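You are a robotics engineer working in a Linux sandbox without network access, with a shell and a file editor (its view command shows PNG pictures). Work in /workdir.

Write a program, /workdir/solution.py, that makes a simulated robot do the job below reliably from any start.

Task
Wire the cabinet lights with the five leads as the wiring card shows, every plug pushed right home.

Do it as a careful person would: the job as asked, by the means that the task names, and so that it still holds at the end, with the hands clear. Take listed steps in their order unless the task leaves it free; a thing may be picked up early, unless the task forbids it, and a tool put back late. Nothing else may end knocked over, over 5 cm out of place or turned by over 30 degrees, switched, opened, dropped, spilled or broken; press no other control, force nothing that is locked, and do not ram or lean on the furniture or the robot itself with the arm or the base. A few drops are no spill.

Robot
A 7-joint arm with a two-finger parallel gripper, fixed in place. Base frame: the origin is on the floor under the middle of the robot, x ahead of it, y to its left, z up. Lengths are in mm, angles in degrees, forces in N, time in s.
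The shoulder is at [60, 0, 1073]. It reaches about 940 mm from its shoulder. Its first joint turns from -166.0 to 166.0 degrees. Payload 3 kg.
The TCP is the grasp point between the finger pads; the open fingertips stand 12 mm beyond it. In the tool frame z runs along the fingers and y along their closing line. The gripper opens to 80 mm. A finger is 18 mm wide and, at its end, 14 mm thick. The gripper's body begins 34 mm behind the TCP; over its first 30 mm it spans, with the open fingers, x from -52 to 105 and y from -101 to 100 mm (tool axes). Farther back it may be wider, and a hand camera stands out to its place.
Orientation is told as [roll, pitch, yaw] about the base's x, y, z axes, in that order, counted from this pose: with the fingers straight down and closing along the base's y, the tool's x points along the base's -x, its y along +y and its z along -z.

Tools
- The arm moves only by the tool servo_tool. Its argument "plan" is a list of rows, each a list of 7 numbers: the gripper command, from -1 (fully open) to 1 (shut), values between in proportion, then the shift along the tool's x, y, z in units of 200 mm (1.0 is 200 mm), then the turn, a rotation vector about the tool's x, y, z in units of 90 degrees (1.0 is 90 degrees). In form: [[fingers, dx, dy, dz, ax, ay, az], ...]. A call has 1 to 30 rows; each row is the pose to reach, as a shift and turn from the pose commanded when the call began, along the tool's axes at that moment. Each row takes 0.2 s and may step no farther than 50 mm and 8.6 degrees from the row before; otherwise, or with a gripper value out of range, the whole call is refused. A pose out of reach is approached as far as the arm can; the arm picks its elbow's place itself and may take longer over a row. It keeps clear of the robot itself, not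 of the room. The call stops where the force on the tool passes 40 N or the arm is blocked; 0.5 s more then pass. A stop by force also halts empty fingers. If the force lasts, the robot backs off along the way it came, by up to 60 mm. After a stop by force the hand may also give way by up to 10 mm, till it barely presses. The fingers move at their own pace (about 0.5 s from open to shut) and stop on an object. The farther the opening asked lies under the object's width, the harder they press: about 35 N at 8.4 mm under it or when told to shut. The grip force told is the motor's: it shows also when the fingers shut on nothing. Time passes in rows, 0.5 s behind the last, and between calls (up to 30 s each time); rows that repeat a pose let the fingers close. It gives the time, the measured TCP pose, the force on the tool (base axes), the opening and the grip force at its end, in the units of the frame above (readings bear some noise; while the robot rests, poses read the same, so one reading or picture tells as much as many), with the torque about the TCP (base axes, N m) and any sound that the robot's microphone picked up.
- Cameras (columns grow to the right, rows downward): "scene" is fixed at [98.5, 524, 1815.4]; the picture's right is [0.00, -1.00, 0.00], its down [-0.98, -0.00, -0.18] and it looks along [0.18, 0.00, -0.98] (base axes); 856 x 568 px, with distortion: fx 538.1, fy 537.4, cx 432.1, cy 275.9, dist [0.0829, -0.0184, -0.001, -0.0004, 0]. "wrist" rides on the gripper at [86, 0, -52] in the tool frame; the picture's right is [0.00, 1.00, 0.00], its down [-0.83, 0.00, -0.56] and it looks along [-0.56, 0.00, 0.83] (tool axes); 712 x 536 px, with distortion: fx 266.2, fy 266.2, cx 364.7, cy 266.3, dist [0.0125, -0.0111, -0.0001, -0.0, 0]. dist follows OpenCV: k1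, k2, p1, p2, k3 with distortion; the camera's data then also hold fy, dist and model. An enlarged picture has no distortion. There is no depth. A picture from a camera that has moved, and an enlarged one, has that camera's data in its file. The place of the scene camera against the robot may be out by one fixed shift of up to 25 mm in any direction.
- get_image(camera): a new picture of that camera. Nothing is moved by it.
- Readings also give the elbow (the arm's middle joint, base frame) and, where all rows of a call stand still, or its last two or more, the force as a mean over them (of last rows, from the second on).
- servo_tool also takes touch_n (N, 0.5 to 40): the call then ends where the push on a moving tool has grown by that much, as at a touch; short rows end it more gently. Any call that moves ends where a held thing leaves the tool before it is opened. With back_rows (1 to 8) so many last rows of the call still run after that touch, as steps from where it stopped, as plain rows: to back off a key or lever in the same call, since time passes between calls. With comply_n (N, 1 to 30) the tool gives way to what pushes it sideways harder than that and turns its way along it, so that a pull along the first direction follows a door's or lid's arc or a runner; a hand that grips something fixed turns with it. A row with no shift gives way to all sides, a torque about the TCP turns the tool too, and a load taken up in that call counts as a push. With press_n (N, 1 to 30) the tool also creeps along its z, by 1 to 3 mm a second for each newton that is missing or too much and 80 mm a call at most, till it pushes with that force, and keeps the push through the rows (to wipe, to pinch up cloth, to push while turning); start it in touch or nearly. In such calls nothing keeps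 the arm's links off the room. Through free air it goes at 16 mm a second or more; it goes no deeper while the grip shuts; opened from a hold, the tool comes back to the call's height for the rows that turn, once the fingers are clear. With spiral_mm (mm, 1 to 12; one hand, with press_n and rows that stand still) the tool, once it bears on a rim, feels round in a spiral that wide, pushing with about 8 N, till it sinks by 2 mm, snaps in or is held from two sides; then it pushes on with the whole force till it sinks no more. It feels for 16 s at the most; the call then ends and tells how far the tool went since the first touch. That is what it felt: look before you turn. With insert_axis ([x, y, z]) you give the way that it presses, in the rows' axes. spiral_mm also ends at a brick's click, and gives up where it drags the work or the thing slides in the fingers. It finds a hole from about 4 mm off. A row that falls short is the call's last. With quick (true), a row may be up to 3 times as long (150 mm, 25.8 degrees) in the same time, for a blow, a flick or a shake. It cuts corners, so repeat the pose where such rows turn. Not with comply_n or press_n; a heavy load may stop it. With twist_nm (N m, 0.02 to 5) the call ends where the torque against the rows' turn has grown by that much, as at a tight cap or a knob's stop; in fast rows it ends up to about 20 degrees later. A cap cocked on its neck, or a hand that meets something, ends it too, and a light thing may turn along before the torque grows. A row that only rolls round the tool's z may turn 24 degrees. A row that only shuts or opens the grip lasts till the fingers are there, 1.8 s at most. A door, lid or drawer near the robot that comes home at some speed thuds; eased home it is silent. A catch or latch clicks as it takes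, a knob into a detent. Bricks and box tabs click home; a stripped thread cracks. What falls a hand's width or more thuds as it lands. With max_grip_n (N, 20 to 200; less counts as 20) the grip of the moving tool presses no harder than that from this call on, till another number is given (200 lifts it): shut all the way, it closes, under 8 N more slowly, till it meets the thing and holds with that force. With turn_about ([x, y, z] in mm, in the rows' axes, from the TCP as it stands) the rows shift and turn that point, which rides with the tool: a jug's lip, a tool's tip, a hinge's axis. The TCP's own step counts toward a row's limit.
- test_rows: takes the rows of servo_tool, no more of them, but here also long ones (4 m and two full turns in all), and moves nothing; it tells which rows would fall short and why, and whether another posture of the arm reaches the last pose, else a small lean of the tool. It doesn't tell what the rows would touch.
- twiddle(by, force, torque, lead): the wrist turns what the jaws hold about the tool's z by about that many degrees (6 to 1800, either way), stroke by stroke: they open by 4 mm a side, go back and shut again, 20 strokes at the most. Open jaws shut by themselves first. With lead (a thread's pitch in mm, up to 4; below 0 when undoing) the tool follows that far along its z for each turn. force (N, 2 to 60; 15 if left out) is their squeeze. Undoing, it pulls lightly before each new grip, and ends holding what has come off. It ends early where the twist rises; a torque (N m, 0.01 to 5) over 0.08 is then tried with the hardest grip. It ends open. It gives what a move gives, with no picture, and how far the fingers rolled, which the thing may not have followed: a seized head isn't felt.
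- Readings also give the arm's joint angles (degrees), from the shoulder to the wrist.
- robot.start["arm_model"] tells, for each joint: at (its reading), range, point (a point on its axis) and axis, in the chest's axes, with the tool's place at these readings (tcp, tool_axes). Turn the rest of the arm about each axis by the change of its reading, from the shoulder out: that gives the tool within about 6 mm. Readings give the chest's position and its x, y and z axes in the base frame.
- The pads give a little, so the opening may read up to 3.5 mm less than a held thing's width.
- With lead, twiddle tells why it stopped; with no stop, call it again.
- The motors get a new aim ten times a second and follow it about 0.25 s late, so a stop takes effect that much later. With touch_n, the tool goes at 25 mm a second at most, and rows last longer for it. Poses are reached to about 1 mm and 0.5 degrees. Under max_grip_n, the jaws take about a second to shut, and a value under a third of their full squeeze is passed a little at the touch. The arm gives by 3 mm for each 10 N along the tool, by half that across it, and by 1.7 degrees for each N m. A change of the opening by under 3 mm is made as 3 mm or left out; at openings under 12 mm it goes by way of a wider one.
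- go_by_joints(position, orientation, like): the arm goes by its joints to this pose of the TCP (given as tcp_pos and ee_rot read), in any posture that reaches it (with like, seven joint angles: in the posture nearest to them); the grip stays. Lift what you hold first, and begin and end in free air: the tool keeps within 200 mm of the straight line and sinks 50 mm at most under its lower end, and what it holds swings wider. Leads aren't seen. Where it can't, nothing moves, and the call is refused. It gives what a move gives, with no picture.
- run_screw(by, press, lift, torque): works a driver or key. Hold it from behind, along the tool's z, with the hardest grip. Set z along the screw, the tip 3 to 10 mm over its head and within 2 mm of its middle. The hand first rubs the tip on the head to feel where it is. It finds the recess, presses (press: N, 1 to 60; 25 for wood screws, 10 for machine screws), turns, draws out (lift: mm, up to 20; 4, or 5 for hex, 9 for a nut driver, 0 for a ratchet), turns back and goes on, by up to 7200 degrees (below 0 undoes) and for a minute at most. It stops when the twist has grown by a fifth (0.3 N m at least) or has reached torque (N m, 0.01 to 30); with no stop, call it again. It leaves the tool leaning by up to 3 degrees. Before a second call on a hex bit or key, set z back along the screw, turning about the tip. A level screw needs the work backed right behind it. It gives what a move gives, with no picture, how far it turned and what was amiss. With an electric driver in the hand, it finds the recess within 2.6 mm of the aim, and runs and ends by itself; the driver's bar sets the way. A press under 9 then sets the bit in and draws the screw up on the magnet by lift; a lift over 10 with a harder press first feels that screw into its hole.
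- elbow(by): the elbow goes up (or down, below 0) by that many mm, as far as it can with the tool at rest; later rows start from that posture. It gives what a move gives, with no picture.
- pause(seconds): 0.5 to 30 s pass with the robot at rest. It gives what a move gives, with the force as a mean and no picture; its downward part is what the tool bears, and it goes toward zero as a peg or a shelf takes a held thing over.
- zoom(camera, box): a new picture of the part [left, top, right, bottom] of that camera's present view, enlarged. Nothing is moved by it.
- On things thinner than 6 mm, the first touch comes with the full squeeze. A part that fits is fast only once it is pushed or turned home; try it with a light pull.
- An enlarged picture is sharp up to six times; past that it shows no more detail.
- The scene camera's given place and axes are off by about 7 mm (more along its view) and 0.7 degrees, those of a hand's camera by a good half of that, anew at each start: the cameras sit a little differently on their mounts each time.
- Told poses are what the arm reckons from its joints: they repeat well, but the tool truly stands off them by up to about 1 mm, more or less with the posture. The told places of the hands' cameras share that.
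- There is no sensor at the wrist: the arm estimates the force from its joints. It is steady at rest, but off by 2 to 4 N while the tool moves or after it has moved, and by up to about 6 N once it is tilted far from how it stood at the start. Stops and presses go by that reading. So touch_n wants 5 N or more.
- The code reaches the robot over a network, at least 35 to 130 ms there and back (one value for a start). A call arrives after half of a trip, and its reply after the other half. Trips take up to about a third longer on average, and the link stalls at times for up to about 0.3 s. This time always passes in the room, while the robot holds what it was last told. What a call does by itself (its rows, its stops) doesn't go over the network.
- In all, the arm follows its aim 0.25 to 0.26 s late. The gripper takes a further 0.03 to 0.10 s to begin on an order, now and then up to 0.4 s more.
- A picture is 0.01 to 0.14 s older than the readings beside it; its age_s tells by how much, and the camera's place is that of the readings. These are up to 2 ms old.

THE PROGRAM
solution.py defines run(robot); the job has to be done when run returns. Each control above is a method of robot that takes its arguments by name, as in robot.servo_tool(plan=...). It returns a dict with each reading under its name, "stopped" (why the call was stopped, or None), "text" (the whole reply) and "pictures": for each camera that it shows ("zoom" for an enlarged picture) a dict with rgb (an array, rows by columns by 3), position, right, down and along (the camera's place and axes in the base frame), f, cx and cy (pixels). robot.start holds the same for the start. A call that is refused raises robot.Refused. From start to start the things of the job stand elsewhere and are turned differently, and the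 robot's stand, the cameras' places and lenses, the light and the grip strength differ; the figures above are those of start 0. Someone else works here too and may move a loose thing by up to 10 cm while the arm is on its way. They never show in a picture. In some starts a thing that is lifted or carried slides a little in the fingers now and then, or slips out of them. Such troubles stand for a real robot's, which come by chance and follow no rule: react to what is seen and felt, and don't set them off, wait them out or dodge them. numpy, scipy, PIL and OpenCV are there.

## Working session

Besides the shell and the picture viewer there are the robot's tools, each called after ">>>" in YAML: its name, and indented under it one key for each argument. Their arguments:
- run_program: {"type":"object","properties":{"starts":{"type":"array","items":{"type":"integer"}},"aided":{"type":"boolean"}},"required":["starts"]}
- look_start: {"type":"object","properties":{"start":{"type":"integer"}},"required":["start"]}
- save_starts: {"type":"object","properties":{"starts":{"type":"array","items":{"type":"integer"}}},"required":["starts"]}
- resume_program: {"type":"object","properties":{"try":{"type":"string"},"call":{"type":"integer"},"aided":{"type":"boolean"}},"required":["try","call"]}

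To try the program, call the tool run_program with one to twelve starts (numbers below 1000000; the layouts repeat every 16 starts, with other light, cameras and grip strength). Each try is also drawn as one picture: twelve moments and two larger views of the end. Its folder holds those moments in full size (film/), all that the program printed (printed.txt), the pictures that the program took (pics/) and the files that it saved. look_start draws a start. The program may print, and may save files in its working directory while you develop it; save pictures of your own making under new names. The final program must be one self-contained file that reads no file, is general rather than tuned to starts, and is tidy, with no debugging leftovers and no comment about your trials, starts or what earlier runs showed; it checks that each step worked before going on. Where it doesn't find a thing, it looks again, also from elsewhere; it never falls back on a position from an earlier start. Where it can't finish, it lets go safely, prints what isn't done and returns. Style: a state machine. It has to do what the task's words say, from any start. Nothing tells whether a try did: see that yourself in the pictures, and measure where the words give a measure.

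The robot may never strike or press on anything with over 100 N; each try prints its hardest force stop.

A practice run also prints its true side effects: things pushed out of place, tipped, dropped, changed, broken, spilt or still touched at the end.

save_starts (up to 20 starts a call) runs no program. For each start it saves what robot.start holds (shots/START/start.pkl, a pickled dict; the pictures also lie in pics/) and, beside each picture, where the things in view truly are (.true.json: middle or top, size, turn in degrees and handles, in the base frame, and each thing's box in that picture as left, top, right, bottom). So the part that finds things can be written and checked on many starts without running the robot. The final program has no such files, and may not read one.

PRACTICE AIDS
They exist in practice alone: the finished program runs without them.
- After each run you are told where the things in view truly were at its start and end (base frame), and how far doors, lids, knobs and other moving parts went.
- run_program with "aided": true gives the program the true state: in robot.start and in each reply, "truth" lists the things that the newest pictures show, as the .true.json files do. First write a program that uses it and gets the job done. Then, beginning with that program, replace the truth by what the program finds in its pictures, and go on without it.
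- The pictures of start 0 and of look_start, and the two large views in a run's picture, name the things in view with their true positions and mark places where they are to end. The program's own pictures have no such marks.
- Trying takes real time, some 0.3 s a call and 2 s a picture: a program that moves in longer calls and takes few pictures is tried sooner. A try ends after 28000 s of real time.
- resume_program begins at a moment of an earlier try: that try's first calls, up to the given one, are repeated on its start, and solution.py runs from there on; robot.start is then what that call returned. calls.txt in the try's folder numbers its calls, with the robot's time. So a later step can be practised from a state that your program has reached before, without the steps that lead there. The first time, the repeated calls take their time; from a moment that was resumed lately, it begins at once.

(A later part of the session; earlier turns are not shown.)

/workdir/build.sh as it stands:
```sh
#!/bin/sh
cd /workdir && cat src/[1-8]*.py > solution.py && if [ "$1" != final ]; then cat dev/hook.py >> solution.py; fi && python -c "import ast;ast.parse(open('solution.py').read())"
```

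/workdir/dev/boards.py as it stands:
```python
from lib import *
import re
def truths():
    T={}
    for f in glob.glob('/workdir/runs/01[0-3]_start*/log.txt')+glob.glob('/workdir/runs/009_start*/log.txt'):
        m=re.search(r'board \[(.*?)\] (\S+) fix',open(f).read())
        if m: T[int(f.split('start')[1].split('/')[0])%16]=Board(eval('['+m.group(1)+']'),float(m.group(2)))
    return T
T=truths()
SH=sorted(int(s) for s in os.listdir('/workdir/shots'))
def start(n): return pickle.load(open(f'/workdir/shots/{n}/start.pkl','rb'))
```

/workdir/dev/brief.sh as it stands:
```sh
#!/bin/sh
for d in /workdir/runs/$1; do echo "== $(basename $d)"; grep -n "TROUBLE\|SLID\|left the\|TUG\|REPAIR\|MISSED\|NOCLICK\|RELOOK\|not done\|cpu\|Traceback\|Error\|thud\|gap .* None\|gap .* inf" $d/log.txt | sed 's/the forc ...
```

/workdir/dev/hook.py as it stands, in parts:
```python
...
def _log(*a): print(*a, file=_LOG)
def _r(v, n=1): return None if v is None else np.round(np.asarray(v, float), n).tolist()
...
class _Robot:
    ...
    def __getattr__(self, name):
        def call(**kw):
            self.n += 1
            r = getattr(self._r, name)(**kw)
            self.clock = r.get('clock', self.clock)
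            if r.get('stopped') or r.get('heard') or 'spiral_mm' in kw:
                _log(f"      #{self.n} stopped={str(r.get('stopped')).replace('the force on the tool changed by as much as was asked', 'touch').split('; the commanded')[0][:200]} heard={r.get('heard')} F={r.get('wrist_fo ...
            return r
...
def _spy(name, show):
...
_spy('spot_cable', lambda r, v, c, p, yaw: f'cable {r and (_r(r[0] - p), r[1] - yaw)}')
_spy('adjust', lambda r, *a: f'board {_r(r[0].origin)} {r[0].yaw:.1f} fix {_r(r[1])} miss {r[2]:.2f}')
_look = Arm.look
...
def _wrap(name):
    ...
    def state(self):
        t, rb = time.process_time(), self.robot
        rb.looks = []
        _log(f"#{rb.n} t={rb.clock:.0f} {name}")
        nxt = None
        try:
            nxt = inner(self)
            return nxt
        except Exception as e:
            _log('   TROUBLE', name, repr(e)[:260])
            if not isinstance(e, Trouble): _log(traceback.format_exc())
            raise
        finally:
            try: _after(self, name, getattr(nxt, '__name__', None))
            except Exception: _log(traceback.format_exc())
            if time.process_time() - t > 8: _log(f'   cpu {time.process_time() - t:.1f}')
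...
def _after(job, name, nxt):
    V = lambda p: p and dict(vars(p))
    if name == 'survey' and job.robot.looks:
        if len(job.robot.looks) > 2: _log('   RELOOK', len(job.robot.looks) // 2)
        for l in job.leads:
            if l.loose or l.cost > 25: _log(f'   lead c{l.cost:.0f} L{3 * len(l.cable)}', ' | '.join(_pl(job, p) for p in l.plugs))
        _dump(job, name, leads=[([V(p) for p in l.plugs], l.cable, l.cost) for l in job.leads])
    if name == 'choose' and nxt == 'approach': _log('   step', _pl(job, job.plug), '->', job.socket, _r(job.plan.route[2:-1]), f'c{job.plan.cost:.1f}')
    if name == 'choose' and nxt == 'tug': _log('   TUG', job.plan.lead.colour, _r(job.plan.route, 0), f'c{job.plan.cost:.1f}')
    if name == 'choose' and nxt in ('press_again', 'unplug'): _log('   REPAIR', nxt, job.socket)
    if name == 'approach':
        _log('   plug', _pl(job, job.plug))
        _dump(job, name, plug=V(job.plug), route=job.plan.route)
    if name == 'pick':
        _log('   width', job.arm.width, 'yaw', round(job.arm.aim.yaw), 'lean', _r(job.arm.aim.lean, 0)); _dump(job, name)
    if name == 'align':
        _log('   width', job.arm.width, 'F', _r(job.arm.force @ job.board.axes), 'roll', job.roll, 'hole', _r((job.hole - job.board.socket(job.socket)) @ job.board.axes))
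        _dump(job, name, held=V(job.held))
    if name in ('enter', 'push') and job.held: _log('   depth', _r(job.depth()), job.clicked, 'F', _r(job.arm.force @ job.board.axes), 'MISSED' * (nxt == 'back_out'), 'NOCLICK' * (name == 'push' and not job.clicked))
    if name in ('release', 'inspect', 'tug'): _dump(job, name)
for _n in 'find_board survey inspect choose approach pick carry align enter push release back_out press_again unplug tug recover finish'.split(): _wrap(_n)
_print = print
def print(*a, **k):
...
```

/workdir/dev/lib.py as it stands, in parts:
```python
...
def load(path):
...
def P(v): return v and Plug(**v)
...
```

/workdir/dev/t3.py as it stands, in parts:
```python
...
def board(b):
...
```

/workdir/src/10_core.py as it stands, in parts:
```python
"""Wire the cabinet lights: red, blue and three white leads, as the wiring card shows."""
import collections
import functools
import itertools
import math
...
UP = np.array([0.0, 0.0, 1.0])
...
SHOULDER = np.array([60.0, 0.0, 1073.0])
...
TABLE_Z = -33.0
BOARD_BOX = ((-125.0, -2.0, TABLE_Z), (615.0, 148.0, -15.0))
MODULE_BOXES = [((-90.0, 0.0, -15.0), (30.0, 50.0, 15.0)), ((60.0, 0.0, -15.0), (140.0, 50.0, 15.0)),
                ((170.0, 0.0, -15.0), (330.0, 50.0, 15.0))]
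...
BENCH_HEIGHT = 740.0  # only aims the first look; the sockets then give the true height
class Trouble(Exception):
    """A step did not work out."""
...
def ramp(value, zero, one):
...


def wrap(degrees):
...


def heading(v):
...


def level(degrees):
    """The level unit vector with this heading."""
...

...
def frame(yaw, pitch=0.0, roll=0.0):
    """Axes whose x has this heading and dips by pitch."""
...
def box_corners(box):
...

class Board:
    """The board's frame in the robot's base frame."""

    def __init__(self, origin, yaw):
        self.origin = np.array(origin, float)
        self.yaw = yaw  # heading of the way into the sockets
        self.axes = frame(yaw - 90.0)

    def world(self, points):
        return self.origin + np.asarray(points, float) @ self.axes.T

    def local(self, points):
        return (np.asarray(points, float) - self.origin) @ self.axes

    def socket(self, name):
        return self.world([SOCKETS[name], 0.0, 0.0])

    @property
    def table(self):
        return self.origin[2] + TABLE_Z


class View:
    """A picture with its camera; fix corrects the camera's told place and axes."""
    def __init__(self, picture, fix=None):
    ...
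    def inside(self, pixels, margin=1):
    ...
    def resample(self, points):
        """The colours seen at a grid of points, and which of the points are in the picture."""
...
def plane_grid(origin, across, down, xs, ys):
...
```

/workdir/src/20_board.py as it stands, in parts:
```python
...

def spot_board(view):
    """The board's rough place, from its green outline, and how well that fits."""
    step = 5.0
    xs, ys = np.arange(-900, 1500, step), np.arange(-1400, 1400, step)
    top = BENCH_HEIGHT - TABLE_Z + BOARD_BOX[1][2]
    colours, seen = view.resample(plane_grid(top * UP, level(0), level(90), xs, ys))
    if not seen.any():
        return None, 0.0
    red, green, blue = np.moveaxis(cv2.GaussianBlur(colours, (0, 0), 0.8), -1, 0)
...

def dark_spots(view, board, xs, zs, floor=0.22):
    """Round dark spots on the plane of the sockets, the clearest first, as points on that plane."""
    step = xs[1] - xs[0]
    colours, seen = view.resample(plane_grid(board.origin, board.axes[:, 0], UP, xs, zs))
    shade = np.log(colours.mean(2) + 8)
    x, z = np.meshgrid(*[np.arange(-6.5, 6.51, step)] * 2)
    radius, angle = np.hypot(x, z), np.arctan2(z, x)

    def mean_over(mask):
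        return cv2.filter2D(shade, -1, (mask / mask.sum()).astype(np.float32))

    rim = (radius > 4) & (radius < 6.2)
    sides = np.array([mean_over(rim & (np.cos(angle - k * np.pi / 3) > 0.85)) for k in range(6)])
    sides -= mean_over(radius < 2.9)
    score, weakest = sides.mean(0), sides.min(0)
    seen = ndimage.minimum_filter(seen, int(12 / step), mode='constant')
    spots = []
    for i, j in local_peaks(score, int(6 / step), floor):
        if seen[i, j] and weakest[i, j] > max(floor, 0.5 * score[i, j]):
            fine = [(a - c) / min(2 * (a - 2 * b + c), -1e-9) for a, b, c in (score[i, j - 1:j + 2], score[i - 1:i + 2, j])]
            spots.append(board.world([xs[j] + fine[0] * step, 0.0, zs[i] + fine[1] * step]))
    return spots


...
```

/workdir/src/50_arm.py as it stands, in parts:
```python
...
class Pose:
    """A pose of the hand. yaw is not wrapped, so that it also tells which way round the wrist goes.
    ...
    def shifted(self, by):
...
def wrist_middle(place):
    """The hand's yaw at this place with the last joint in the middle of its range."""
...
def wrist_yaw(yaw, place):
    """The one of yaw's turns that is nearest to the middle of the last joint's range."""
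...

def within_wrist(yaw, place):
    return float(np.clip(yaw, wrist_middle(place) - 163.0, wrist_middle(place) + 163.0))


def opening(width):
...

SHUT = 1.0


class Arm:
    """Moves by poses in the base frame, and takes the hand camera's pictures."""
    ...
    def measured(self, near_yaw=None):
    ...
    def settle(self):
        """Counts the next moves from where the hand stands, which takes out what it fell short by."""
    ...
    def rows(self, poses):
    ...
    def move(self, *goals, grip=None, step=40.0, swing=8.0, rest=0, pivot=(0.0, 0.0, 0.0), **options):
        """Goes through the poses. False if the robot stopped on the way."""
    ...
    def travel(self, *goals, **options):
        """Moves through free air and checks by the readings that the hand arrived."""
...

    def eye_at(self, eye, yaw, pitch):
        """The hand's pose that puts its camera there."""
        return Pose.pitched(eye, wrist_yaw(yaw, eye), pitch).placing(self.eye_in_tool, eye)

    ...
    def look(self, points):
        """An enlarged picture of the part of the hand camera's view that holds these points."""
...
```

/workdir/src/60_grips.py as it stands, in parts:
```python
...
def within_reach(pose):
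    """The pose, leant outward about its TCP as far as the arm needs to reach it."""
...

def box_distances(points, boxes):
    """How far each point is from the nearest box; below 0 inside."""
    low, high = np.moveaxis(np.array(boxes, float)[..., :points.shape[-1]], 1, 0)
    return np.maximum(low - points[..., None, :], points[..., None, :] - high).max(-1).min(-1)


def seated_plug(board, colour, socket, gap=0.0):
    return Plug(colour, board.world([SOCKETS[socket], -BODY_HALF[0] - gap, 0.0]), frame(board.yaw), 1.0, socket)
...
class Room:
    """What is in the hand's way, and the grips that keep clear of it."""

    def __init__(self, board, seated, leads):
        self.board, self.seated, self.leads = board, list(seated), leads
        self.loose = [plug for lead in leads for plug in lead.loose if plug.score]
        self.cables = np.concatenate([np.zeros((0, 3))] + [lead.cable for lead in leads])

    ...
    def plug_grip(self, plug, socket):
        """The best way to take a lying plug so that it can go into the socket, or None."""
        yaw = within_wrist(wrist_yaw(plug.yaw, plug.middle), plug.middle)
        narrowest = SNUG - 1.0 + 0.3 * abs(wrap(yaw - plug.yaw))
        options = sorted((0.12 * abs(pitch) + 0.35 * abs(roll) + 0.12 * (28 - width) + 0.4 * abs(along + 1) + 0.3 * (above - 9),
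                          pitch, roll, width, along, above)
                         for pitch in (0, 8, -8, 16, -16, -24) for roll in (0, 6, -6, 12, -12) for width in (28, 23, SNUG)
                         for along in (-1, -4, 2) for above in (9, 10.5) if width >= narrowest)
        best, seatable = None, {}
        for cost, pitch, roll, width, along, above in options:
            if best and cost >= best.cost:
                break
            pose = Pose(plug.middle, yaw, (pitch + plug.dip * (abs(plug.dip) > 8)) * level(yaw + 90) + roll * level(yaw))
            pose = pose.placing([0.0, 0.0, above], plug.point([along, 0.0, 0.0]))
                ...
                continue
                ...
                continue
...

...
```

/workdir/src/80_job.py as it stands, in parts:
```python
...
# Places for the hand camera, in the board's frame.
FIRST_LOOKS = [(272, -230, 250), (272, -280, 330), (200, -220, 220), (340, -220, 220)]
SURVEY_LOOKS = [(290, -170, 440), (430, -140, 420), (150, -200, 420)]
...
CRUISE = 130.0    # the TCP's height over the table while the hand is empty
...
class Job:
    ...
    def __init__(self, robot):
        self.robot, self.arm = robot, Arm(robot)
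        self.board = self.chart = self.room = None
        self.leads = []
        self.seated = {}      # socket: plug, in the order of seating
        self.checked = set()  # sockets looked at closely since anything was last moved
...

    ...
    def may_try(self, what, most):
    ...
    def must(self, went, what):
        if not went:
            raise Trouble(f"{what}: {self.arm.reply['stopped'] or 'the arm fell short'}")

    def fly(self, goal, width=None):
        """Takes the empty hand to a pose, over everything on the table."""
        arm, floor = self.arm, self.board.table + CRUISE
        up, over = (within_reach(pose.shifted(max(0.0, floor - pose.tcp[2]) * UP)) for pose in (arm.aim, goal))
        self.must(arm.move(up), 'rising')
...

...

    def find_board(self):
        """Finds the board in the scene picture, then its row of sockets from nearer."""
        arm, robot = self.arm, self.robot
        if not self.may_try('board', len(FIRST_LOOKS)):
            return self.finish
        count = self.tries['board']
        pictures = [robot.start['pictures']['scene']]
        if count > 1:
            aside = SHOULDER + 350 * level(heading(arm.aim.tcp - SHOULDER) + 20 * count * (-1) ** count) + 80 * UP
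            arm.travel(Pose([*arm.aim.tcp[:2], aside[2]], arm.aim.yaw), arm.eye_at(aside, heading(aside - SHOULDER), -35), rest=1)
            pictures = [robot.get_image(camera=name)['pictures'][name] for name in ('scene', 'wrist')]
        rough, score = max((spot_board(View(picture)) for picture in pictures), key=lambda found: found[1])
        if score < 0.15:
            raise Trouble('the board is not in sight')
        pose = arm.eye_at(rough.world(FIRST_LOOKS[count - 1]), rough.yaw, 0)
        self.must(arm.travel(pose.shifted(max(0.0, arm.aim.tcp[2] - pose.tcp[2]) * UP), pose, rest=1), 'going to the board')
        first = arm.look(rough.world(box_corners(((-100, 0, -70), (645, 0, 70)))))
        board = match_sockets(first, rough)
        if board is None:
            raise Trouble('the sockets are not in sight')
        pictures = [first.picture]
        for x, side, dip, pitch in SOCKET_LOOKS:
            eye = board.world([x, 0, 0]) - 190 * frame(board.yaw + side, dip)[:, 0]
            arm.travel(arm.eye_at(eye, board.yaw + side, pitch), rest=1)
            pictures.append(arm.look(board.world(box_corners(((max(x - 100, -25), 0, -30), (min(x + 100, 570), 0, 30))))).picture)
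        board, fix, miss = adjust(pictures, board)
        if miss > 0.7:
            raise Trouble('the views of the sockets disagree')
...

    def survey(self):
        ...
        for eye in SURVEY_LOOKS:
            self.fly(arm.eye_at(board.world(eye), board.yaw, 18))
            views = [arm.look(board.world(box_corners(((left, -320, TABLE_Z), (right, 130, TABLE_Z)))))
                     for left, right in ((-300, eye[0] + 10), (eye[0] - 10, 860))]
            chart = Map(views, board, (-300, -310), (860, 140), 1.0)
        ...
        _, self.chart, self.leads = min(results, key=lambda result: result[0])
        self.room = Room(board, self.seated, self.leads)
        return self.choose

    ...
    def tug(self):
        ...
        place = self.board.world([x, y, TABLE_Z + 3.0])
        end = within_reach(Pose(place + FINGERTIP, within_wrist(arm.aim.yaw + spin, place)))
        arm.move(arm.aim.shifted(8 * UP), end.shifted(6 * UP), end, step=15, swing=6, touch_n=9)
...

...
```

View /workdir/dev/a.png

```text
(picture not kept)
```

```bash
cd /workdir/dev && cat > t17.py <<'E'
from boards import *
from multiprocessing import Pool
cv2.setNumThreads(1)
def maps(view):
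    step=8.0
    xs, ys = np.arange(-1100, 1300, step), np.arange(-1200, 1200, step)
    top = BENCH_HEIGHT - TABLE_Z + BOARD_BOX[1][2]
    grid=plane_grid(top * UP, level(0), level(90), xs, ys)
    colours, seen = view.resample(grid)
    red, green, blue = np.moveaxis(cv2.GaussianBlur(colours, (0, 0), 0.6), -1, 0)
    light=(red + green + blue) / 3 + 15
    tint = (green - (red + blue) / 2) / light
    use=seen&(np.linalg.norm((grid-SHOULDER)[...,:2],axis=-1)<900)
    tint=tint-np.median(tint[use]); shade=np.log(light/np.median(light[use]))
    return step,xs,ys,seen,tint,shade
def one(n):
    v=View(start(n)['pictures']['scene']); tb=T[n%16]
    step,xs,ys,seen,tint,shade=maps(v)
    F={'old':np.clip(tint/0.06,0,1),'sat':ramp(tint,0.005,0.035),'pale':ramp(tint,0.005,0.035)*ramp(shade,-0.45,-0.15)}
    F={k:(f*seen).astype(np.float32) for k,f in F.items()}
    bright=(ramp(shade,0.1,0.4)*seen).astype(np.float32)
    reach=np.arange(-424,425,step); middle=np.mean(BOARD_BOX,axis=0)
    X,Y=np.meshgrid(xs,ys); out={}
    tm=tb.world(middle)
    for yaw in range(-177,180,6):
        local = plane_grid(np.zeros(3), level(0), level(90), reach, reach) @ frame(yaw - 90.0) + middle
        def within(box, margin=0.0):
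            return np.all((local[..., :2] > np.array(box[0][:2]) - margin)& (local[..., :2] < np.array(box[1][:2]) + margin), -1)
        mods=np.any([within(box) for box in MODULE_BOXES], 0)
        paint = within(BOARD_BOX) & ~mods; rest = within(BOARD_BOX, 35.0) & ~paint
        K=lambda a,b:(a/a.sum()-b/b.sum()).astype(np.float32)
        fl=lambda im,k:cv2.filter2D(im,-1,k,borderType=cv2.BORDER_CONSTANT)
        ok=(np.hypot(X-60,Y)<1000)&((X-60)*level(yaw)[0]+Y*level(yaw)[1]>150)
        S={k:fl(f,K(paint,rest)) for k,f in F.items()}
        br=fl(bright,K(mods,within(BOARD_BOX,60.0)&~within(BOARD_BOX)))
        S['pale+br']=S['pale']+0.3*br
        S['pale+br2']=S['pale']+0.6*br
        close=(np.hypot(X-tm[0],Y-tm[1])<110)&(abs(wrap(yaw-tb.yaw))<13)
        for k,s in S.items():
            s=s*ok; t,f=out.get(k,(0,0)); out[k]=(max(t,(s*close).max()),max(f,(s*~close).max()))
    return n,out
if __name__=='__main__':
    R=Pool(2).map(one,SH)
    for k in R[0][1]:
        r=sorted((round(float(o[k][0]-o[k][1]),2),n,round(float(o[k][0]),2)) for n,o in R)
        print(k,r[:6],'median',r[len(r)//2][0],'min true',min(x[2] for x in r))
E
time python t17.py; sed -n 158,200p ../runs/013_start2002/log.txt | cut -c1-200; sed -n 165,182p ../runs/013_start2002/calls.txt | cut -c1-260
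```

```text
old [(-0.1, 7015, 0.27), (0.04, 18, 0.36), (0.04, 21, 0.37), (0.05, 24, 0.31), (0.07, 207, 0.39), (0.08, 55, 0.46)] median 0.14 min true 0.27
sat [(0.04, 7015, 0.42), (0.06, 21, 0.55), (0.09, 24, 0.48), (0.11, 18, 0.53), (0.11, 30, 0.51), (0.11, 103, 0.56)] median 0.21 min true 0.42
pale [(0.06, 21, 0.62), (0.09, 207, 0.6), (0.1, 7015, 0.51), (0.11, 103, 0.68), (0.12, 18, 0.62), (0.12, 55, 0.68)] median 0.22 min true 0.51
pale+br [(0.11, 7015, 0.57), (0.12, 21, 0.75), (0.13, 18, 0.72), (0.13, 24, 0.7), (0.14, 103, 0.81), (0.14, 916, 0.79)] median 0.28 min true 0.57
pale+br2 [(0.13, 24, 0.79), (0.14, 18, 0.83), (0.14, 7015, 0.65), (0.16, 916, 0.92), (0.17, 21, 0.89), (0.17, 103, 0.94)] median 0.34 min true 0.65
#172 t=325 release
   gap light B -0.9
#175 t=329 survey
   lead c4 L168 r[-133.5, -49.3, -26.0] h-4 d0 s0.87 | r[-136.4, -107.6, -26.0] h-4 d0 s0.85
   lead c4 L171 b[11.0, -102.7, -26.0] h-26 d0 s0.82 | b[34.7, -49.3, -26.0] h-22 d0 s0.78
#179 t=332 choose
   step b[11.0, -102.7, -26.0] h-26 d0 s0.82 -> splitter IN [] c10.2
#179 t=332 approach
   TROUBLE approach Trouble('hovering: the arm fell short')
   plug b[10.8, -102.6, -26.3] h-24 d-1 s1.00
   SAID approach: hovering: the arm fell short
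#186 t=346 recover
#186 t=346 survey
   lead c3 L168 r[-133.5, -49.3, -26.0] h-4 d0 s0.84 | r[-136.4, -107.7, -26.0] h-4 d0 s0.84
   lead c4 L171 b[11.0, -102.7, -26.0] h-26 d0 s0.83 | b[34.7, -49.3, -26.0] h-22 d0 s0.78
#191 t=355 choose
   step b[11.0, -102.7, -26.0] h-26 d0 s0.83 -> splitter IN [] c10.2
#191 t=355 approach
   TROUBLE approach Trouble('hovering: the arm fell short')
   plug b[10.8, -102.5, -26.3] h-24 d-1 s1.00
   SAID approach: hovering: the arm fell short
#198 t=369 recover
#198 t=369 survey
   lead c3 L168 r[-133.5, -49.3, -26.0] h-4 d0 s0.86 | r[-136.4, -107.7, -26.0] h-4 d0 s0.83
   lead c3 L171 b[10.0, -101.7, -26.0] h-26 d0 s0.83 | b[33.7, -48.3, -26.0] h-22 d0 s0.78
#203 t=378 choose
   step b[33.7, -48.3, -26.0] h-22 d0 s0.78 -> dimmer OUT [[190.0, -190.0, 1.0]] c13.5
#203 t=378 approach
   TROUBLE approach Trouble('hovering: the arm fell short')
   plug b[34.7, -49.4, -25.9] h-24 d0 s0.99
   SAID approach: hovering: the arm fell short
#210 t=392 recover
#210 t=392 survey
   lead c4 L165 r[-133.5, -49.3, -26.0] h-4 d0 s0.86 | r[-137.4, -107.7, -26.0] h-4 d0 s0.82
   lead c3 L171 b[10.0, -101.7, -26.0] h-26 d0 s0.83 | b[33.7, -48.3, -26.0] h-22 d0 s0.78
#215 t=401 choose
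   step b[33.7, -48.3, -26.0] h-22 d0 s0.78 -> dimmer OUT [[190.0, -190.0, 1.0]] c13.9
#215 t=401 approach
   TROUBLE approach Trouble('hovering: the arm fell short')
   plug b[34.7, -49.8, -25.9] h-24 d0 s0.99
   SAID approach: hovering: the arm fell short
#222 t=414 recover
#222 t=414 survey
165 307.4 s servo_tool
166 308.6 s servo_tool
167 318.4 s servo_tool
168 318.5 s zoom
169 319.9 s servo_tool
170 321.9 s servo_tool
171 324.4 s servo_tool
172 325.4 s servo_tool
173 326.4 s servo_tool
174 328.6 s servo_tool
175 328.7 s zoom
176 329.7 s servo_tool
177 332.5 s servo_tool
178 332.6 s zoom
179 332.6 s zoom
180 335.6 s servo_tool
181 340.2 s servo_tool
182 343.3 s servo_tool
real	1m7.540s
user	2m10.945s
sys	0m0.294s
```

```bash
cd /workdir/dev && python - <<'E'
from lib import *
for n in (186,198,210,222):
    s=load(f'/workdir/runs/013_start2002/{n:04d}_approach.pkl'); p=P(s['plug']); q=s['pose']
    room=Room(s['board'],s['seated'],[])
    g=room.plug_grip(p,s['socket'])
    print(n,'measured',q.tcp.round(1),round(q.yaw,1),q.lean.round(1),'| wanted',(g.pose.tcp+40*UP).round(1),round(g.pose.yaw,1),g.pose.lean.round(1),'plug yaw',round(p.yaw,1),'mid',round(wrist_middle(p.middle),1))
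# all picks: yaw relative to the wrist's middle
r=[]
for f in glob.glob('/workdir/runs/01[0-3]*/*_pick.pkl'):
    q=pickle.load(open(f,'rb'))['pose']; r.append((round(float(q['yaw']-wrist_middle(q['tcp'])),1),f.split('/')[-2]))
r.sort(); print(r[:10]); print(r[-14:])
print(pickle.load(open('/workdir/shots/0/start.pkl','rb'))['arm_model']); print(pickle.load(open('/workdir/shots/0/start.pkl','rb')).keys())
E
```

```text
186 measured [204.1 608.5 849.5] 279.5 [-1.  -1.9  0. ] | wanted [206.1 610.5 796.4] 284.5 [0. 0. 0.] plug yaw -69.3 mid 121.5
198 measured [204.4 608.3 848.9] 279.9 [-0.9 -2.1  0. ] | wanted [206.2 610.6 796.4] 284.5 [0. 0. 0.] plug yaw -69.2 mid 121.5
210 measured [258.7 629.7 847. ] 274.7 [-1.2 -1.7  0. ] | wanted [260.6 631.3 796.8] 280.3 [0. 0. 0.] plug yaw -69.2 mid 117.3
222 measured [258.  629.8 849. ] 275.1 [-1.  -1.7  0. ] | wanted [260.4 631.  796.9] 280.3 [0. 0. 0.] plug yaw -69.2 mid 117.3
[(-163.6, '012_start12'), (-163.5, '013_start4004'), (-163.4, '011_start1'), (-163.4, '011_start2'), (-163.4, '012_start10'), (-163.4, '013_start10014'), (-163.4, '013_start4004'), (-163.4, '013_start8008'), (-163.3, '013_start10014'), (-163.3, '013_start5013')]
[(150.0, '012_start12'), (160.6, '012_start9'), (161.6, '011_start1'), (161.8, '012_start1'), (162.6, '012_start15'), (162.8, '011_start2'), (162.8, '012_start10'), (162.8, '012_start11'), (162.9, '010_start13'), (162.9, '013_start5013'), (162.9, '013_start9005'), (163.0, '012_start9'), (163.1, '011_start5'), (163.1, '012_start10')]
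{'at': [53.29, -10.84, 40.45, 128.17, 8.13, 60.3, 89.16], 'range': [[-164.0, 164.0], [-99.0, 99.0], [-164.0, 164.0], [6.0, 174.0], [-164.0, 164.0], [-33.0, 179.0], [-209.0, 119.0]], 'point': [[60.0, 0.0, 0.0], [60.0, 0.0, 0.0], [24.5, -47.6, 310.4], [18.4, 33.8, 322.2], [11.9, 408.1, 203.3], [11.9, 408.1, 203.3], [13.1, 496.2, 96.4]], 'axis': [[0.0, 0.0, 1.0], [-0.8017, 0.5978, 0.0], [-0.1124, -0.1508, 0.9822], [-0.9909, -0.056, -0.122], [0.0118, 0.8691, -0.4944], [-0.9999, 0.0141, 0.0009], [-0.0009, 0.0011, -1.0]], 'slides': [False, False, False, False, False, False, False], 'tcp': [13.0, 496.3, -3.6], 'tool_axes': [[-1.0, -0.0006, 0.0009], [-0.0006, 1.0, 0.0011], [-0.0009, 0.0011, -1.0]]}
dict_keys(['stopped', 'text', 'clock', 'tcp_pos', 'ee_rot', 'wrist_force', 'moment', 'gripper_width', 'finger_force', 'joint angles', 'elbow', 'chest position', 'chest axes', 'pictures', 'arm_model'])
```

```bash
cd /workdir && sed -n 183,187p runs/013_start2002/calls.txt && cat src/10_core.py src/50_arm.py > solution.py && cat >> solution.py <<'E'

def run(robot):
    def show(tag, r):
        print(tag, r['tcp_pos'], r['ee_rot'], r['joint angles'], r['elbow'], r['stopped'], '|', r['text'][:150].replace('\n',' '))
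    r = robot.start
    show('start', r)
    arm = Arm.__new__(Arm); arm.robot = robot; arm.reply = r; arm.grip = opening(r['gripper_width']); arm.heard = ''
    arm.aim = arm.measured(280)
    goal = Pose([206.1, 610.5, 796.4], 284.5)
    print(robot.test_rows(plan=arm.rows([goal]))['text'][:400])
    arm.move(Pose([206.1, 610.5, 820], 275), rest=1); show('275', arm.reply)
    for yaw in (278, 281, 284.5):
        arm.move(Pose([206.1, 610.5, 820], yaw), rest=1); show(yaw, arm.reply); arm.settle()
    arm.move(Pose([206.1, 610.5, 820], 275), rest=1)
    arm.reply = robot.elbow(by=200); show('elbow up', arm.reply); arm.settle()
    for yaw in (278, 281, 284.5, 288):
        arm.move(Pose([206.1, 610.5, 820], yaw), rest=1); show(yaw, arm.reply); arm.settle()
    for k in range(3):
        arm.move(Pose([206.1, 610.5, 900], 270), Pose([206.1, 610.5, 820], 280), rest=5); show('again', arm.reply); arm.settle()
E
```

```text
183 344.1 s servo_tool
184 344.2 s zoom
185 345.7 s servo_tool
186 346.5 s servo_tool
187 347.2 s servo_tool
```

>>> resume_program:
  try: "013_start2002"
  call: 186

```text
start 2002: the program ran to its end; ended at 360 s after 14 calls; force stops 0; side effects: none; picture: runs/017_start2002/film.png
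truly, at the start (base frame, mm): red lead middle [80.0, 776.0, 743.0]; red plug middle [143.0, 748.0, 747.0], turned -139.0 degrees; red plug middle [100.0, 710.0, 747.0], turned -138.0 degrees; blue lead middle [212.0, 679.0, 743.0]; blue plug middle [262.0, 630.0, 747.0], turned -159.0 degrees; blue plug middle [208.0, 609.0, 747.0], turned -159.0 degrees; white lead middle [270.0, 567.0, 743.0]; white plug middle [363.0, 537.0, 747.0], turned -120.0 degrees; white plug middle [334.0, 487.0, 747.0], turned -120.0 degrees; white lead middle [367.0, 337.0, 743.0]; white plug middle [462.0, 299.0, 747.0], turned -128.0 degrees; white plug middle [426.0, 254.0, 747.0], turned -128.0 degrees; white lead middle [601.0, 293.0, 743.0]; white plug middle [658.0, 207.0, 747.0], turned -164.0 degrees; white plug middle [602.0, 192.0, 747.0], turned -164.0 degrees
truly, at the end (base frame, mm): red lead middle [80.0, 776.0, 743.0]; red plug middle [143.0, 748.0, 747.0], turned -139.0 degrees; red plug middle [100.0, 710.0, 747.0], turned -138.0 degrees; blue lead middle [212.0, 679.0, 743.0]; blue plug middle [262.0, 630.0, 747.0], turned -159.0 degrees; blue plug middle [208.0, 609.0, 747.0], turned -159.0 degrees; white lead middle [464.0, 361.0, 759.0]; white plug middle [453.0, 490.0, 773.0], turned -45.0 degrees; white plug middle [592.0, 351.0, 773.0], turned -45.0 degrees; white lead middle [416.0, 399.0, 756.0]; white plug middle [426.0, 517.0, 773.0], turned -45.0 degrees; white plug middle [535.0, 408.0, 773.0], turned -45.0 degrees; white lead middle [512.0, 327.0, 760.0]; white plug middle [480.0, 463.0, 773.0], turned -44.0 degrees; white plug middle [648.0, 295.0, 773.0], turned -45.0 degrees
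ripper_width: 28.1 
284.5 [203.0, 611.2, 821.0] [1.4, -0.9, -82.2] [-87.3, -35.6, 163.9, 108.9, 12.6, 37.6, -208.5] [71.1, 249.1, 1284.0] None | clock: 350.2 tcp_pos: [203.0, 611.2, 821.0] ee_rot: [1.4, -0.9, -82.2] wrist_force: [-1.6, -0.9, 0.3] moment: [0.1, -0.29, 0.08] gripper_width: 28.1 f
elbow up [206.3, 610.1, 819.7] [0.2, 0.1, -84.9] [-88.3, -35.4, 164.4, 109.3, 14.7, 37.0, -208.1] [75.0, 249.0, 1284.0] None | clock: 352.1 tcp_pos: [206.3, 610.1, 819.7] ee_rot: [0.2, 0.1, -84.9] wrist_force: [-1.9, -1.3, 0.1] moment: [0.0, -0.12, 0.16] gripper_width: 28.1 fi
278 [204.2, 611.2, 821.4] [1.0, -0.7, -83.0] [-87.6, -35.6, 163.9, 108.9, 13.3, 37.8, -208.4] [72.1, 249.1, 1284.0] None | clock: 353.2 tcp_pos: [204.2, 611.2, 821.4] ee_rot: [1.0, -0.7, -83.0] wrist_force: [-1.7, -0.9, -0.1] moment: [0.03, -0.21, 0.16] gripper_width: 28.1
281 [204.3, 611.2, 821.3] [1.0, -0.7, -83.0] [-87.6, -35.6, 163.9, 108.9, 13.3, 37.8, -208.4] [72.1, 249.1, 1284.0] None | clock: 353.9 tcp_pos: [204.3, 611.2, 821.3] ee_rot: [1.0, -0.7, -83.0] wrist_force: [-1.6, -0.9, -0.1] moment: [0.02, -0.21, 0.13] gripper_width: 28.1
284.5 [203.9, 611.1, 821.2] [1.5, -0.6, -82.1] [-87.3, -35.5, 163.9, 109.2, 12.9, 37.2, -208.8] [70.9, 248.9, 1284.1] None | clock: 354.7 tcp_pos: [203.9, 611.1, 821.2] ee_rot: [1.5, -0.6, -82.1] wrist_force: [-1.3, -0.5, 0.1] moment: [0.02, -0.19, 0.19] gripper_width: 28.1 
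288 [202.7, 611.8, 822.3] [1.6, -1.0, -81.7] [-87.0, -35.5, 163.6, 108.8, 12.3, 37.8, -208.7] [69.8, 248.9, 1284.0] None | clock: 355.5 tcp_pos: [202.7, 611.8, 822.3] ee_rot: [1.6, -1.0, -81.7] wrist_force: [-1.1, 0.3, 0.3] moment: [-0.02, -0.13, 0.23] gripper_width: 28.1 
again [205.6, 610.9, 840.7] [0.8, -0.2, -83.1] [-87.3, -33.2, 163.4, 109.5, 13.0, 39.1, -208.4] [71.9, 239.9, 1293.9] None | clock: 356.9 tcp_pos: [205.6, 610.9, 840.7] ee_rot: [0.8, -0.2, -83.1] wrist_force: [-0.3, -0.5, 1.8] moment: [0.04, -0.07, 0.23] gripper_width: 28.1 
again [204.4, 610.8, 840.3] [0.6, -0.5, -83.0] [-87.3, -33.3, 163.4, 109.3, 13.1, 39.6, -208.5] [71.8, 240.9, 1294.0] None | clock: 358.2 tcp_pos: [204.4, 610.8, 840.3] ee_rot: [0.6, -0.5, -83.0] wrist_force: [-0.6, -0.2, -0.2] moment: [0.0, -0.1, 0.13] gripper_width: 28.1 f
again [204.8, 610.5, 841.3] [0.6, -0.2, -83.0] [-87.3, -33.1, 163.4, 109.6, 13.2, 39.2, -208.6] [71.9, 239.1, 1295.0] None | clock: 359.6 tcp_pos: [204.8, 610.5, 841.3] ee_rot: [0.6, -0.2, -83.0] wrist_force: [-0.8, -0.7, 1.4] moment: [0.08, -0.11, -0.05] gripper_width: 28.1
```

```bash
cd /workdir && head -7 runs/017_start2002/printed.txt | cut -c1-420 | sed 's/| clock.*//'; ./build.sh; python - <<'E'
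import pickle,glob,os
import numpy as np
for n in sorted(int(s) for s in os.listdir('shots'))[:48]:
    s=pickle.load(open(f'shots/{n}/start.pkl','rb'))
    if n<16 or n in (16,17,18,34): print(n,s['tcp_pos'],s['joint angles'],s['elbow'])
E
```

```text
start [204.0, 608.6, 849.5] [1.7, -1.3, -80.5] [-87.0, -32.0, 163.3, 109.8, 10.3, 40.4, -208.8] [71.0, 235.2, 1299.0] None 
would fall short: row 1 (row 1: joint 3, 7 at its end (1 is at the shoulder); short by 45.0 mm and 6.0 degrees; another posture of the arm reaches the last pose)
275 [206.7, 609.9, 819.6] [0.2, 0.1, -84.9] [-88.5, -35.4, 164.6, 109.3, 14.6, 37.0, -208.0] [74.9, 249.0, 1284.0] None 
278 [204.4, 610.7, 820.9] [1.2, -0.4, -82.7] [-87.6, -35.4, 164.1, 109.3, 13.1, 37.1, -208.6] [72.0, 248.1, 1285.0] None 
281 [204.5, 610.6, 820.9] [1.2, -0.4, -82.7] [-87.6, -35.4, 164.1, 109.3, 13.1, 37.1, -208.6] [72.0, 248.1, 1285.0] None 
284.5 [203.0, 611.2, 821.0] [1.4, -0.9, -82.2] [-87.3, -35.6, 163.9, 108.9, 12.6, 37.6, -208.5] [71.1, 249.1, 1284.0] None 
elbow up [206.3, 610.1, 819.7] [0.2, 0.1, -84.9] [-88.3, -35.4, 164.4, 109.3, 14.7, 37.0, -208.1] [75.0, 249.0, 1284.0] None 
0 [13.0, 496.4, 1069.4] [53.3, -10.8, 40.5, 128.2, 8.1, 60.3, 89.2] [18.1, 33.9, 1395.1]
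1 [295.0, 359.7, 1011.0] [56.1, -15.8, 0.7, 145.4, 0.3, 50.4, 56.7] [55.0, -5.0, 1400.0]
2 [418.9, 67.5, 1070.6] [10.3, -32.7, 0.3, 150.4, 0.2, 62.3, 10.5] [-39.1, -18.0, 1384.0]
3 [431.9, 221.2, 1067.7] [28.9, -19.6, 1.7, 140.0, 0.7, 59.5, 30.2] [34.1, -12.0, 1397.9]
4 [56.0, 390.7, 1108.9] [71.1, -30.9, 17.1, 142.1, 9.5, 67.8, 82.3] [5.8, -82.0, 1385.1]
5 [68.5, 450.3, 1019.1] [64.3, -14.1, 24.2, 141.1, 7.3, 52.0, 83.3] [28.0, 10.9, 1398.0]
6 [458.5, 25.0, 1072.9] [2.9, -26.1, 0.7, 145.0, 0.4, 61.2, 3.3] [-4.9, -2.1, 1393.2]
7 [342.5, 344.1, 1091.8] [50.3, -18.6, 0.3, 135.5, 0.1, 63.1, 50.6] [44.9, -17.0, 1399.0]
8 [364.4, 320.0, 1091.3] [46.4, -19.2, 0.1, 136.1, 0.0, 63.0, 46.5] [41.9, -19.0, 1399.0]
9 [121.2, 379.8, 1013.4] [78.7, -24.4, 2.1, 152.8, 1.1, 51.5, 80.0] [46.0, -54.1, 1394.9]
10 [160.6, 460.6, 1078.0] [77.3, -13.2, 0.4, 132.3, 0.1, 61.0, 77.6] [61.0, 8.0, 1398.8]
11 [422.1, 192.8, 1045.1] [27.6, -22.2, 0.4, 146.0, 0.2, 56.2, 27.8] [22.2, -19.1, 1396.9]
12 [27.9, 454.0, 1093.8] [59.7, -20.0, 31.6, 133.3, 11.5, 64.5, 84.7] [1.1, -15.0, 1393.9]
13 [225.1, 460.8, 1015.9] [68.8, -6.0, 1.5, 134.3, 0.2, 51.7, 70.1] [76.2, 46.0, 1395.8]
14 [139.9, 436.8, 1058.5] [78.3, -17.0, 1.2, 139.0, 0.5, 57.9, 79.3] [56.1, -13.1, 1399.0]
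15 [195.0, 399.0, 1032.5] [69.9, -19.2, 1.4, 145.2, 0.6, 54.0, 70.8] [49.0, -23.9, 1399.1]
16 [173.0, 377.2, 1073.0] [72.0, -27.1, 1.3, 145.8, 0.7, 61.4, 72.8] [36.0, -67.2, 1391.9]
17 [357.0, 135.5, 1076.8] [58.7, -47.6, -30.3, 154.2, -23.1, 70.7, 45.3] [-0.0, -180.0, 1339.1]
18 [365.0, 424.3, 1081.6] [53.9, -4.7, 0.4, 122.5, 0.0, 62.1, 54.3] [93.2, 46.0, 1394.8]
```

```bash
cd /workdir && cp -r src dev/old/src_013 && python - <<'E'
import re
def sub(path, old, new):
    s=open(path).read(); assert s.count(old)==1,(path,old[:50],s.count(old)); open(path,'w').write(s.replace(old,new))
s=open('src/20_board.py').read()
a=s.index('def spot_board'); b=s.index('def dark_spots')
s=s[:a]+'''def spot_board(view, tried=()):
    """The board's rough place, from its pale green outline and bright modules, and how well that fits.

    Places that were tried in vain count less.
    """
    step = 8.0
    span, reach = np.arange(-1200, 1201, step), np.arange(-424, 425, step)
    middle = np.mean(BOARD_BOX, axis=0) * [1.0, 1.0, 0.0]
    grid = plane_grid((BENCH_HEIGHT - TABLE_Z) * UP, level(0), level(90), span, span)
    colours, seen = view.resample(grid + BOARD_BOX[1][2] * UP)
    near = np.linalg.norm((grid - SHOULDER)[..., :2], axis=-1) < 900
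    if not (seen & near).any():
        return None, 0.0
    red, green, blue = np.moveaxis(cv2.GaussianBlur(colours, (0, 0), 0.6), -1, 0)
    light = (red + green + blue) / 3 + 15
    tint, shade = (image - np.median(image[seen & near]) for image in ((green - (red + blue) / 2) / light, np.log(light)))
    pale_green, bright = ramp(tint, 0.005, 0.035) * ramp(shade, -0.45, -0.15) * seen, ramp(shade, 0.1, 0.4) * seen
    doubt = sum(0.2 * (np.linalg.norm(grid - board.world(middle), axis=-1) < 200) for board in tried)

    def contrast(image, inside, outside):
        kernel = inside / inside.sum() - outside / outside.sum()
        return cv2.filter2D(image.astype(np.float32), -1, kernel.astype(np.float32), borderType=cv2.BORDER_CONSTANT)

    best = (None, 0.0)
    for yaw in range(-180, 180, 3):
        local = (plane_grid(np.zeros(3), level(0), level(90), reach, reach) @ frame(yaw - 90.0) + middle)[..., :2]
        off_board, modules = box_distances(local, [BOARD_BOX]), box_distances(local, MODULE_BOXES) < 0
        painted = (off_board < 0) & ~modules
        score = (contrast(pale_green, painted, (off_board < 35) & ~painted)
                 + 0.5 * contrast(bright, modules, (off_board > 0) & (off_board < 60)) - doubt)
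        score *= near & ((grid - SHOULDER) @ level(yaw) > 150)
        if score.max() > best[1]:
            place = grid[np.unravel_index(score.argmax(), score.shape)]
            best = (Board(place - frame(yaw - 90.0) @ middle, float(yaw)), float(score.max()))
    return best


'''+s[b:]
open('src/20_board.py','w').write(s)
bd='''def box_distances(points, boxes):
    """How far each point is from the nearest box; below 0 inside."""
    low, high = np.moveaxis(np.array(boxes, float)[..., :points.shape[-1]], 1, 0)
    return np.maximum(low - points[..., None, :], points[..., None, :] - high).max(-1).min(-1)


'''
sub('src/60_grips.py',bd,'')
sub('src/10_core.py','class Board:',bd+'class Board:')

sub('src/50_arm.py','''def within_wrist(yaw, place):
    return float(np.clip(yaw, wrist_middle(place) - 163.0, wrist_middle(place) + 163.0))
''','''def within_wrist(yaw, place, span):
    return float(np.clip(yaw, wrist_middle(place) - span, wrist_middle(place) + span))
''')
sub('src/50_arm.py','''SHUT = 1.0
''','''SHUT = 1.0
WRIST_SPAN = 163.0  # how far the last joint turns from its middle
''')
sub('src/50_arm.py','''    def eye_at(self, eye, yaw, pitch):''','''    def untwist(self):
        """Turns the upper arm back if it has rolled over, which costs the wrist some of its range. Wants free air."""
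        joints = self.reply['joint angles']
        if abs(joints[2]) > 75:
            like = [heading(self.aim.tcp - SHOULDER), 0.0, 0.0, joints[3], 0.0, joints[5], joints[6]]
            with contextlib.suppress(self.robot.Refused):
                self.reply = self.robot.go_by_joints(position=self.reply['tcp_pos'], orientation=self.reply['ee_rot'], like=like)
                self.settle()

    def eye_at(self, eye, yaw, pitch):''')
sub('src/10_core.py','import collections\n','import collections\nimport contextlib\n')
sub('src/60_grips.py','''    def __init__(self, board, seated, leads):
        self.board, self.seated, self.leads = board, list(seated), leads
''','''    def __init__(self, board, seated, leads, wrist_span=WRIST_SPAN):
        self.board, self.seated, self.leads, self.wrist_span = board, list(seated), leads, wrist_span
''')
sub('src/60_grips.py','within_wrist(wrist_yaw(plug.yaw, plug.middle), plug.middle)','within_wrist(wrist_yaw(plug.yaw, plug.middle), plug.middle, self.wrist_span)')
J='src/80_job.py'
sub(J,'within_wrist(arm.aim.yaw + spin, place)','within_wrist(arm.aim.yaw + spin, place, self.room.wrist_span)')
sub(J,"self.room = Room(board, self.seated, self.leads)","self.room = Room(board, self.seated, self.leads, WRIST_SPAN - 7.0 * min(self.tries['short'], 2))")
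sub(J,'''            self.fly(arm.eye_at(board.world(eye), board.yaw, 18))
''','''            self.fly(arm.eye_at(board.world(eye), board.yaw, 18))
            arm.untwist()
''')
sub(J,'''        if not went:
            raise Trouble(f"{what}: {self.arm.reply['stopped'] or 'the arm fell short'}")
''','''        if not went:
            self.tries['short'] += self.arm.wrist_at_end
            raise Trouble(f"{what}: {self.arm.reply['stopped'] or 'the arm fell short'}")
''')
sub('src/50_arm.py','''    @property
    def force(self):
        return np.array(self.reply['wrist_force'], float)
''','''    @property
    def wrist_at_end(self):
        return min(abs(self.reply['joint angles'][-1] - end) for end in self.robot.start['arm_model']['range'][-1]) < 1.0
''')
s=open(J).read()
a=s.index('    def find_board'); b=s.index("        board = match_sockets")
s=s[:a]+'''    def find_board(self):
        """Finds the board in the scene picture, and makes sure of it from high over that place."""
        arm, robot = self.arm, self.robot
        if not self.may_try('board', len(FIRST_LOOKS)):
            return self.finish
        count = self.tries['board']
        pictures = [robot.start['pictures']['scene']]
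        if count > 1:
            aside = heading(robot.start['tcp_pos'] - SHOULDER) + 45 * (count // 2) * (-1) ** count
            self.soar(arm.eye_at(SHOULDER + 400 * level(aside) + 140 * UP, aside, -10))
            pictures = [robot.get_image(camera=name)['pictures'][name] for name in ('scene', 'wrist')]
        rough, score = max((spot_board(View(picture), self.sought) for picture in pictures), key=lambda found: found[1])
        if score > 0.2:
            self.soar(arm.eye_at(rough.world(SURVEY_LOOKS[0]), rough.yaw, 18))
            arm.untwist()
            self.rough, score = spot_board(View(robot.get_image(camera='wrist')['pictures']['wrist']))
            if score > 0.45:
                return self.find_sockets
            self.sought.append(rough)
        raise Trouble('the board is not in sight')

    def find_sockets(self):
        """Finds the row of sockets, then measures it from several sides."""
        arm, rough = self.arm, self.rough
        self.must(arm.travel(arm.eye_at(rough.world(FIRST_LOOKS[self.tries['board'] - 1]), rough.yaw, 0), rest=1), 'going to the board')
        first = arm.look(rough.world(box_corners(((-100, 0, -70), (645, 0, 70)))))
'''+s[b:]
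open(J,'w').write(s)
sub(J,'''    def fly(self, goal, width=None):
        """Takes the empty hand to a pose, over everything on the table."""
        arm, floor = self.arm, self.board.table + CRUISE
''','''    def soar(self, goal):
        """Takes the hand up first and then to a pose, while it is not known what stands where."""
        arm = self.arm
        arm.travel(within_reach(arm.aim.shifted(max(0.0, goal.tcp[2] - arm.aim.tcp[2]) * UP)), within_reach(goal), rest=1)
        self.must(not arm.reply['stopped'], 'looking round')

    def fly(self, goal, width=None):
        """Takes the empty hand to a pose, over everything on the table."""
        arm, floor = self.arm, self.board.table + CRUISE
''')
sub(J,'''        self.board = self.chart = self.room = None
        self.leads = []
''','''        self.rough = self.board = self.chart = self.room = None
        self.leads = []
        self.sought = []      # places at which the board was sought in vain
''')
sub(J,"FIRST_LOOKS = [(272, -230, 250), (272, -280, 330), (200, -220, 220), (340, -220, 220)]","FIRST_LOOKS = [(272, -230, 250), (272, -280, 330), (200, -220, 220), (340, -220, 220), (272, -200, 200)]")
H='dev/hook.py'
s=open(H).read()
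s=s.replace("job.arm.force","np.array(job.arm.reply['wrist_force'])").replace("'find_board survey","'find_board find_sockets survey")
s=s.replace("_spy('adjust',","_spy('spot_board', lambda r, *a: f'rough {r[0] and (_r(r[0].origin, 0), r[0].yaw)} {r[1]:.2f}')\n_spy('adjust',")
s=s.replace('''_log(f"#{rb.n} t={rb.clock:.0f} {name}")''','''_log(f"#{rb.n} t={rb.clock:.0f} {name}" if name not in ('survey', 'pick', 'enter') else f"#{rb.n} t={rb.clock:.0f} {_r(self.arm.reply['joint angles'], 0)} {name}")''')
s=s.replace("            if r.get('stopped') or","            if name == 'go_by_joints': _log('   UNTWIST', r['joint angles'], r['tcp_pos'], kw)\n            if r.get('stopped') or")
open(H,'w').write(s)
sub('dev/brief.sh','TROUBLE\\|','TROUBLE\\|UNTWIST\\|')
E
grep -n "\.force" src/*.py; ./build.sh; cd dev; cat > t18.py <<'E'
from boards import *
from multiprocessing import Pool
cv2.setNumThreads(1)
def one(n):
    out=[]
    for cam in ('scene','wrist'):
        t=time.process_time(); b,s=spot_board(View(start(n)['pictures'][cam])); tb=T[n%16]
        out.append((round(s,2),n,b and round(np.linalg.norm(b.world([270,0,0])-tb.world([270,0,0]))),b and round(b.yaw-tb.yaw),round(time.process_time()-t,1)))
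    return out
if __name__=='__main__':
    R=Pool(2).map(one,SH)
    sc=[r[0] for r in R]; print('lowest',sorted(sc)[:6]); print('worst',sorted(sc,key=lambda x:-x[2])[:6])
    w=[r[1] for r in R if r[1][2] is not None]
    print('wrist wrong, highest',sorted([x for x in w if x[2]>60],reverse=True)[:12]); print('wrist right',sorted([x[0] for x in w if x[2]<=60]))
E
python t18.py
```

```text
lowest [(0.63, 7015, 16, -3, 2.0), (0.77, 24, 17, 0, 1.7), (0.78, 16, 19, -3, 1.8), (0.8, 18, 24, -3, 1.7), (0.82, 30, 20, -3, 1.7), (0.83, 41724, 25, 0, 1.9)]
worst [(0.99, 7, 42, 0, 1.7), (0.95, 14, 41, 0, 1.9), (1.07, 2027, 41, 0, 1.9), (0.99, 10, 40, 0, 1.8), (1.02, 1219, 40, 0, 1.9), (0.84, 41825, 40, 0, 1.9)]
wrist wrong, highest [(0.41, 1320, 166, 0, 1.9), (0.24, 33613, 283, -27, 2.0)]
wrist right [0.27, 0.29, 0.32, 0.32, 0.33, 0.36, 0.37, 0.38, 0.39, 0.4, 0.42, 0.42, 0.42, 0.44, 0.45, 0.45, 0.47, 0.48, 0.48, 0.48, 0.49, 0.5, 0.5, 0.51, 0.51, 0.55, 0.55, 0.55, 0.57, 0.57, 0.58, 0.59, 0.59, 0.59, 0.6, 0.61, 0.61, 0.63, 0.63, 0.64, 0.65, 0.67, 0.67, 0.68, 0.7, 0.7, 0.71, 0.71, 0.72, 0.72, 0.73, 0.73, 0.73, 0.73, 0.73, 0.74, 0.74, 0.74, 0.74, 0.74, 0.74, 0.75, 0.76, 0.76, 0.76, 0.76, 0.77, 0.77, 0.77, 0.78, 0.78, 0.78, 0.79, 0.79, 0.79, 0.79, 0.8, 0.8, 0.81, 0.81, 0.82, 0.84, 0.84, 0.84, 0.85, 0.86, 0.87, 0.91, 0.92, 0.93, 0.93, 0.97, 1.02]
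```

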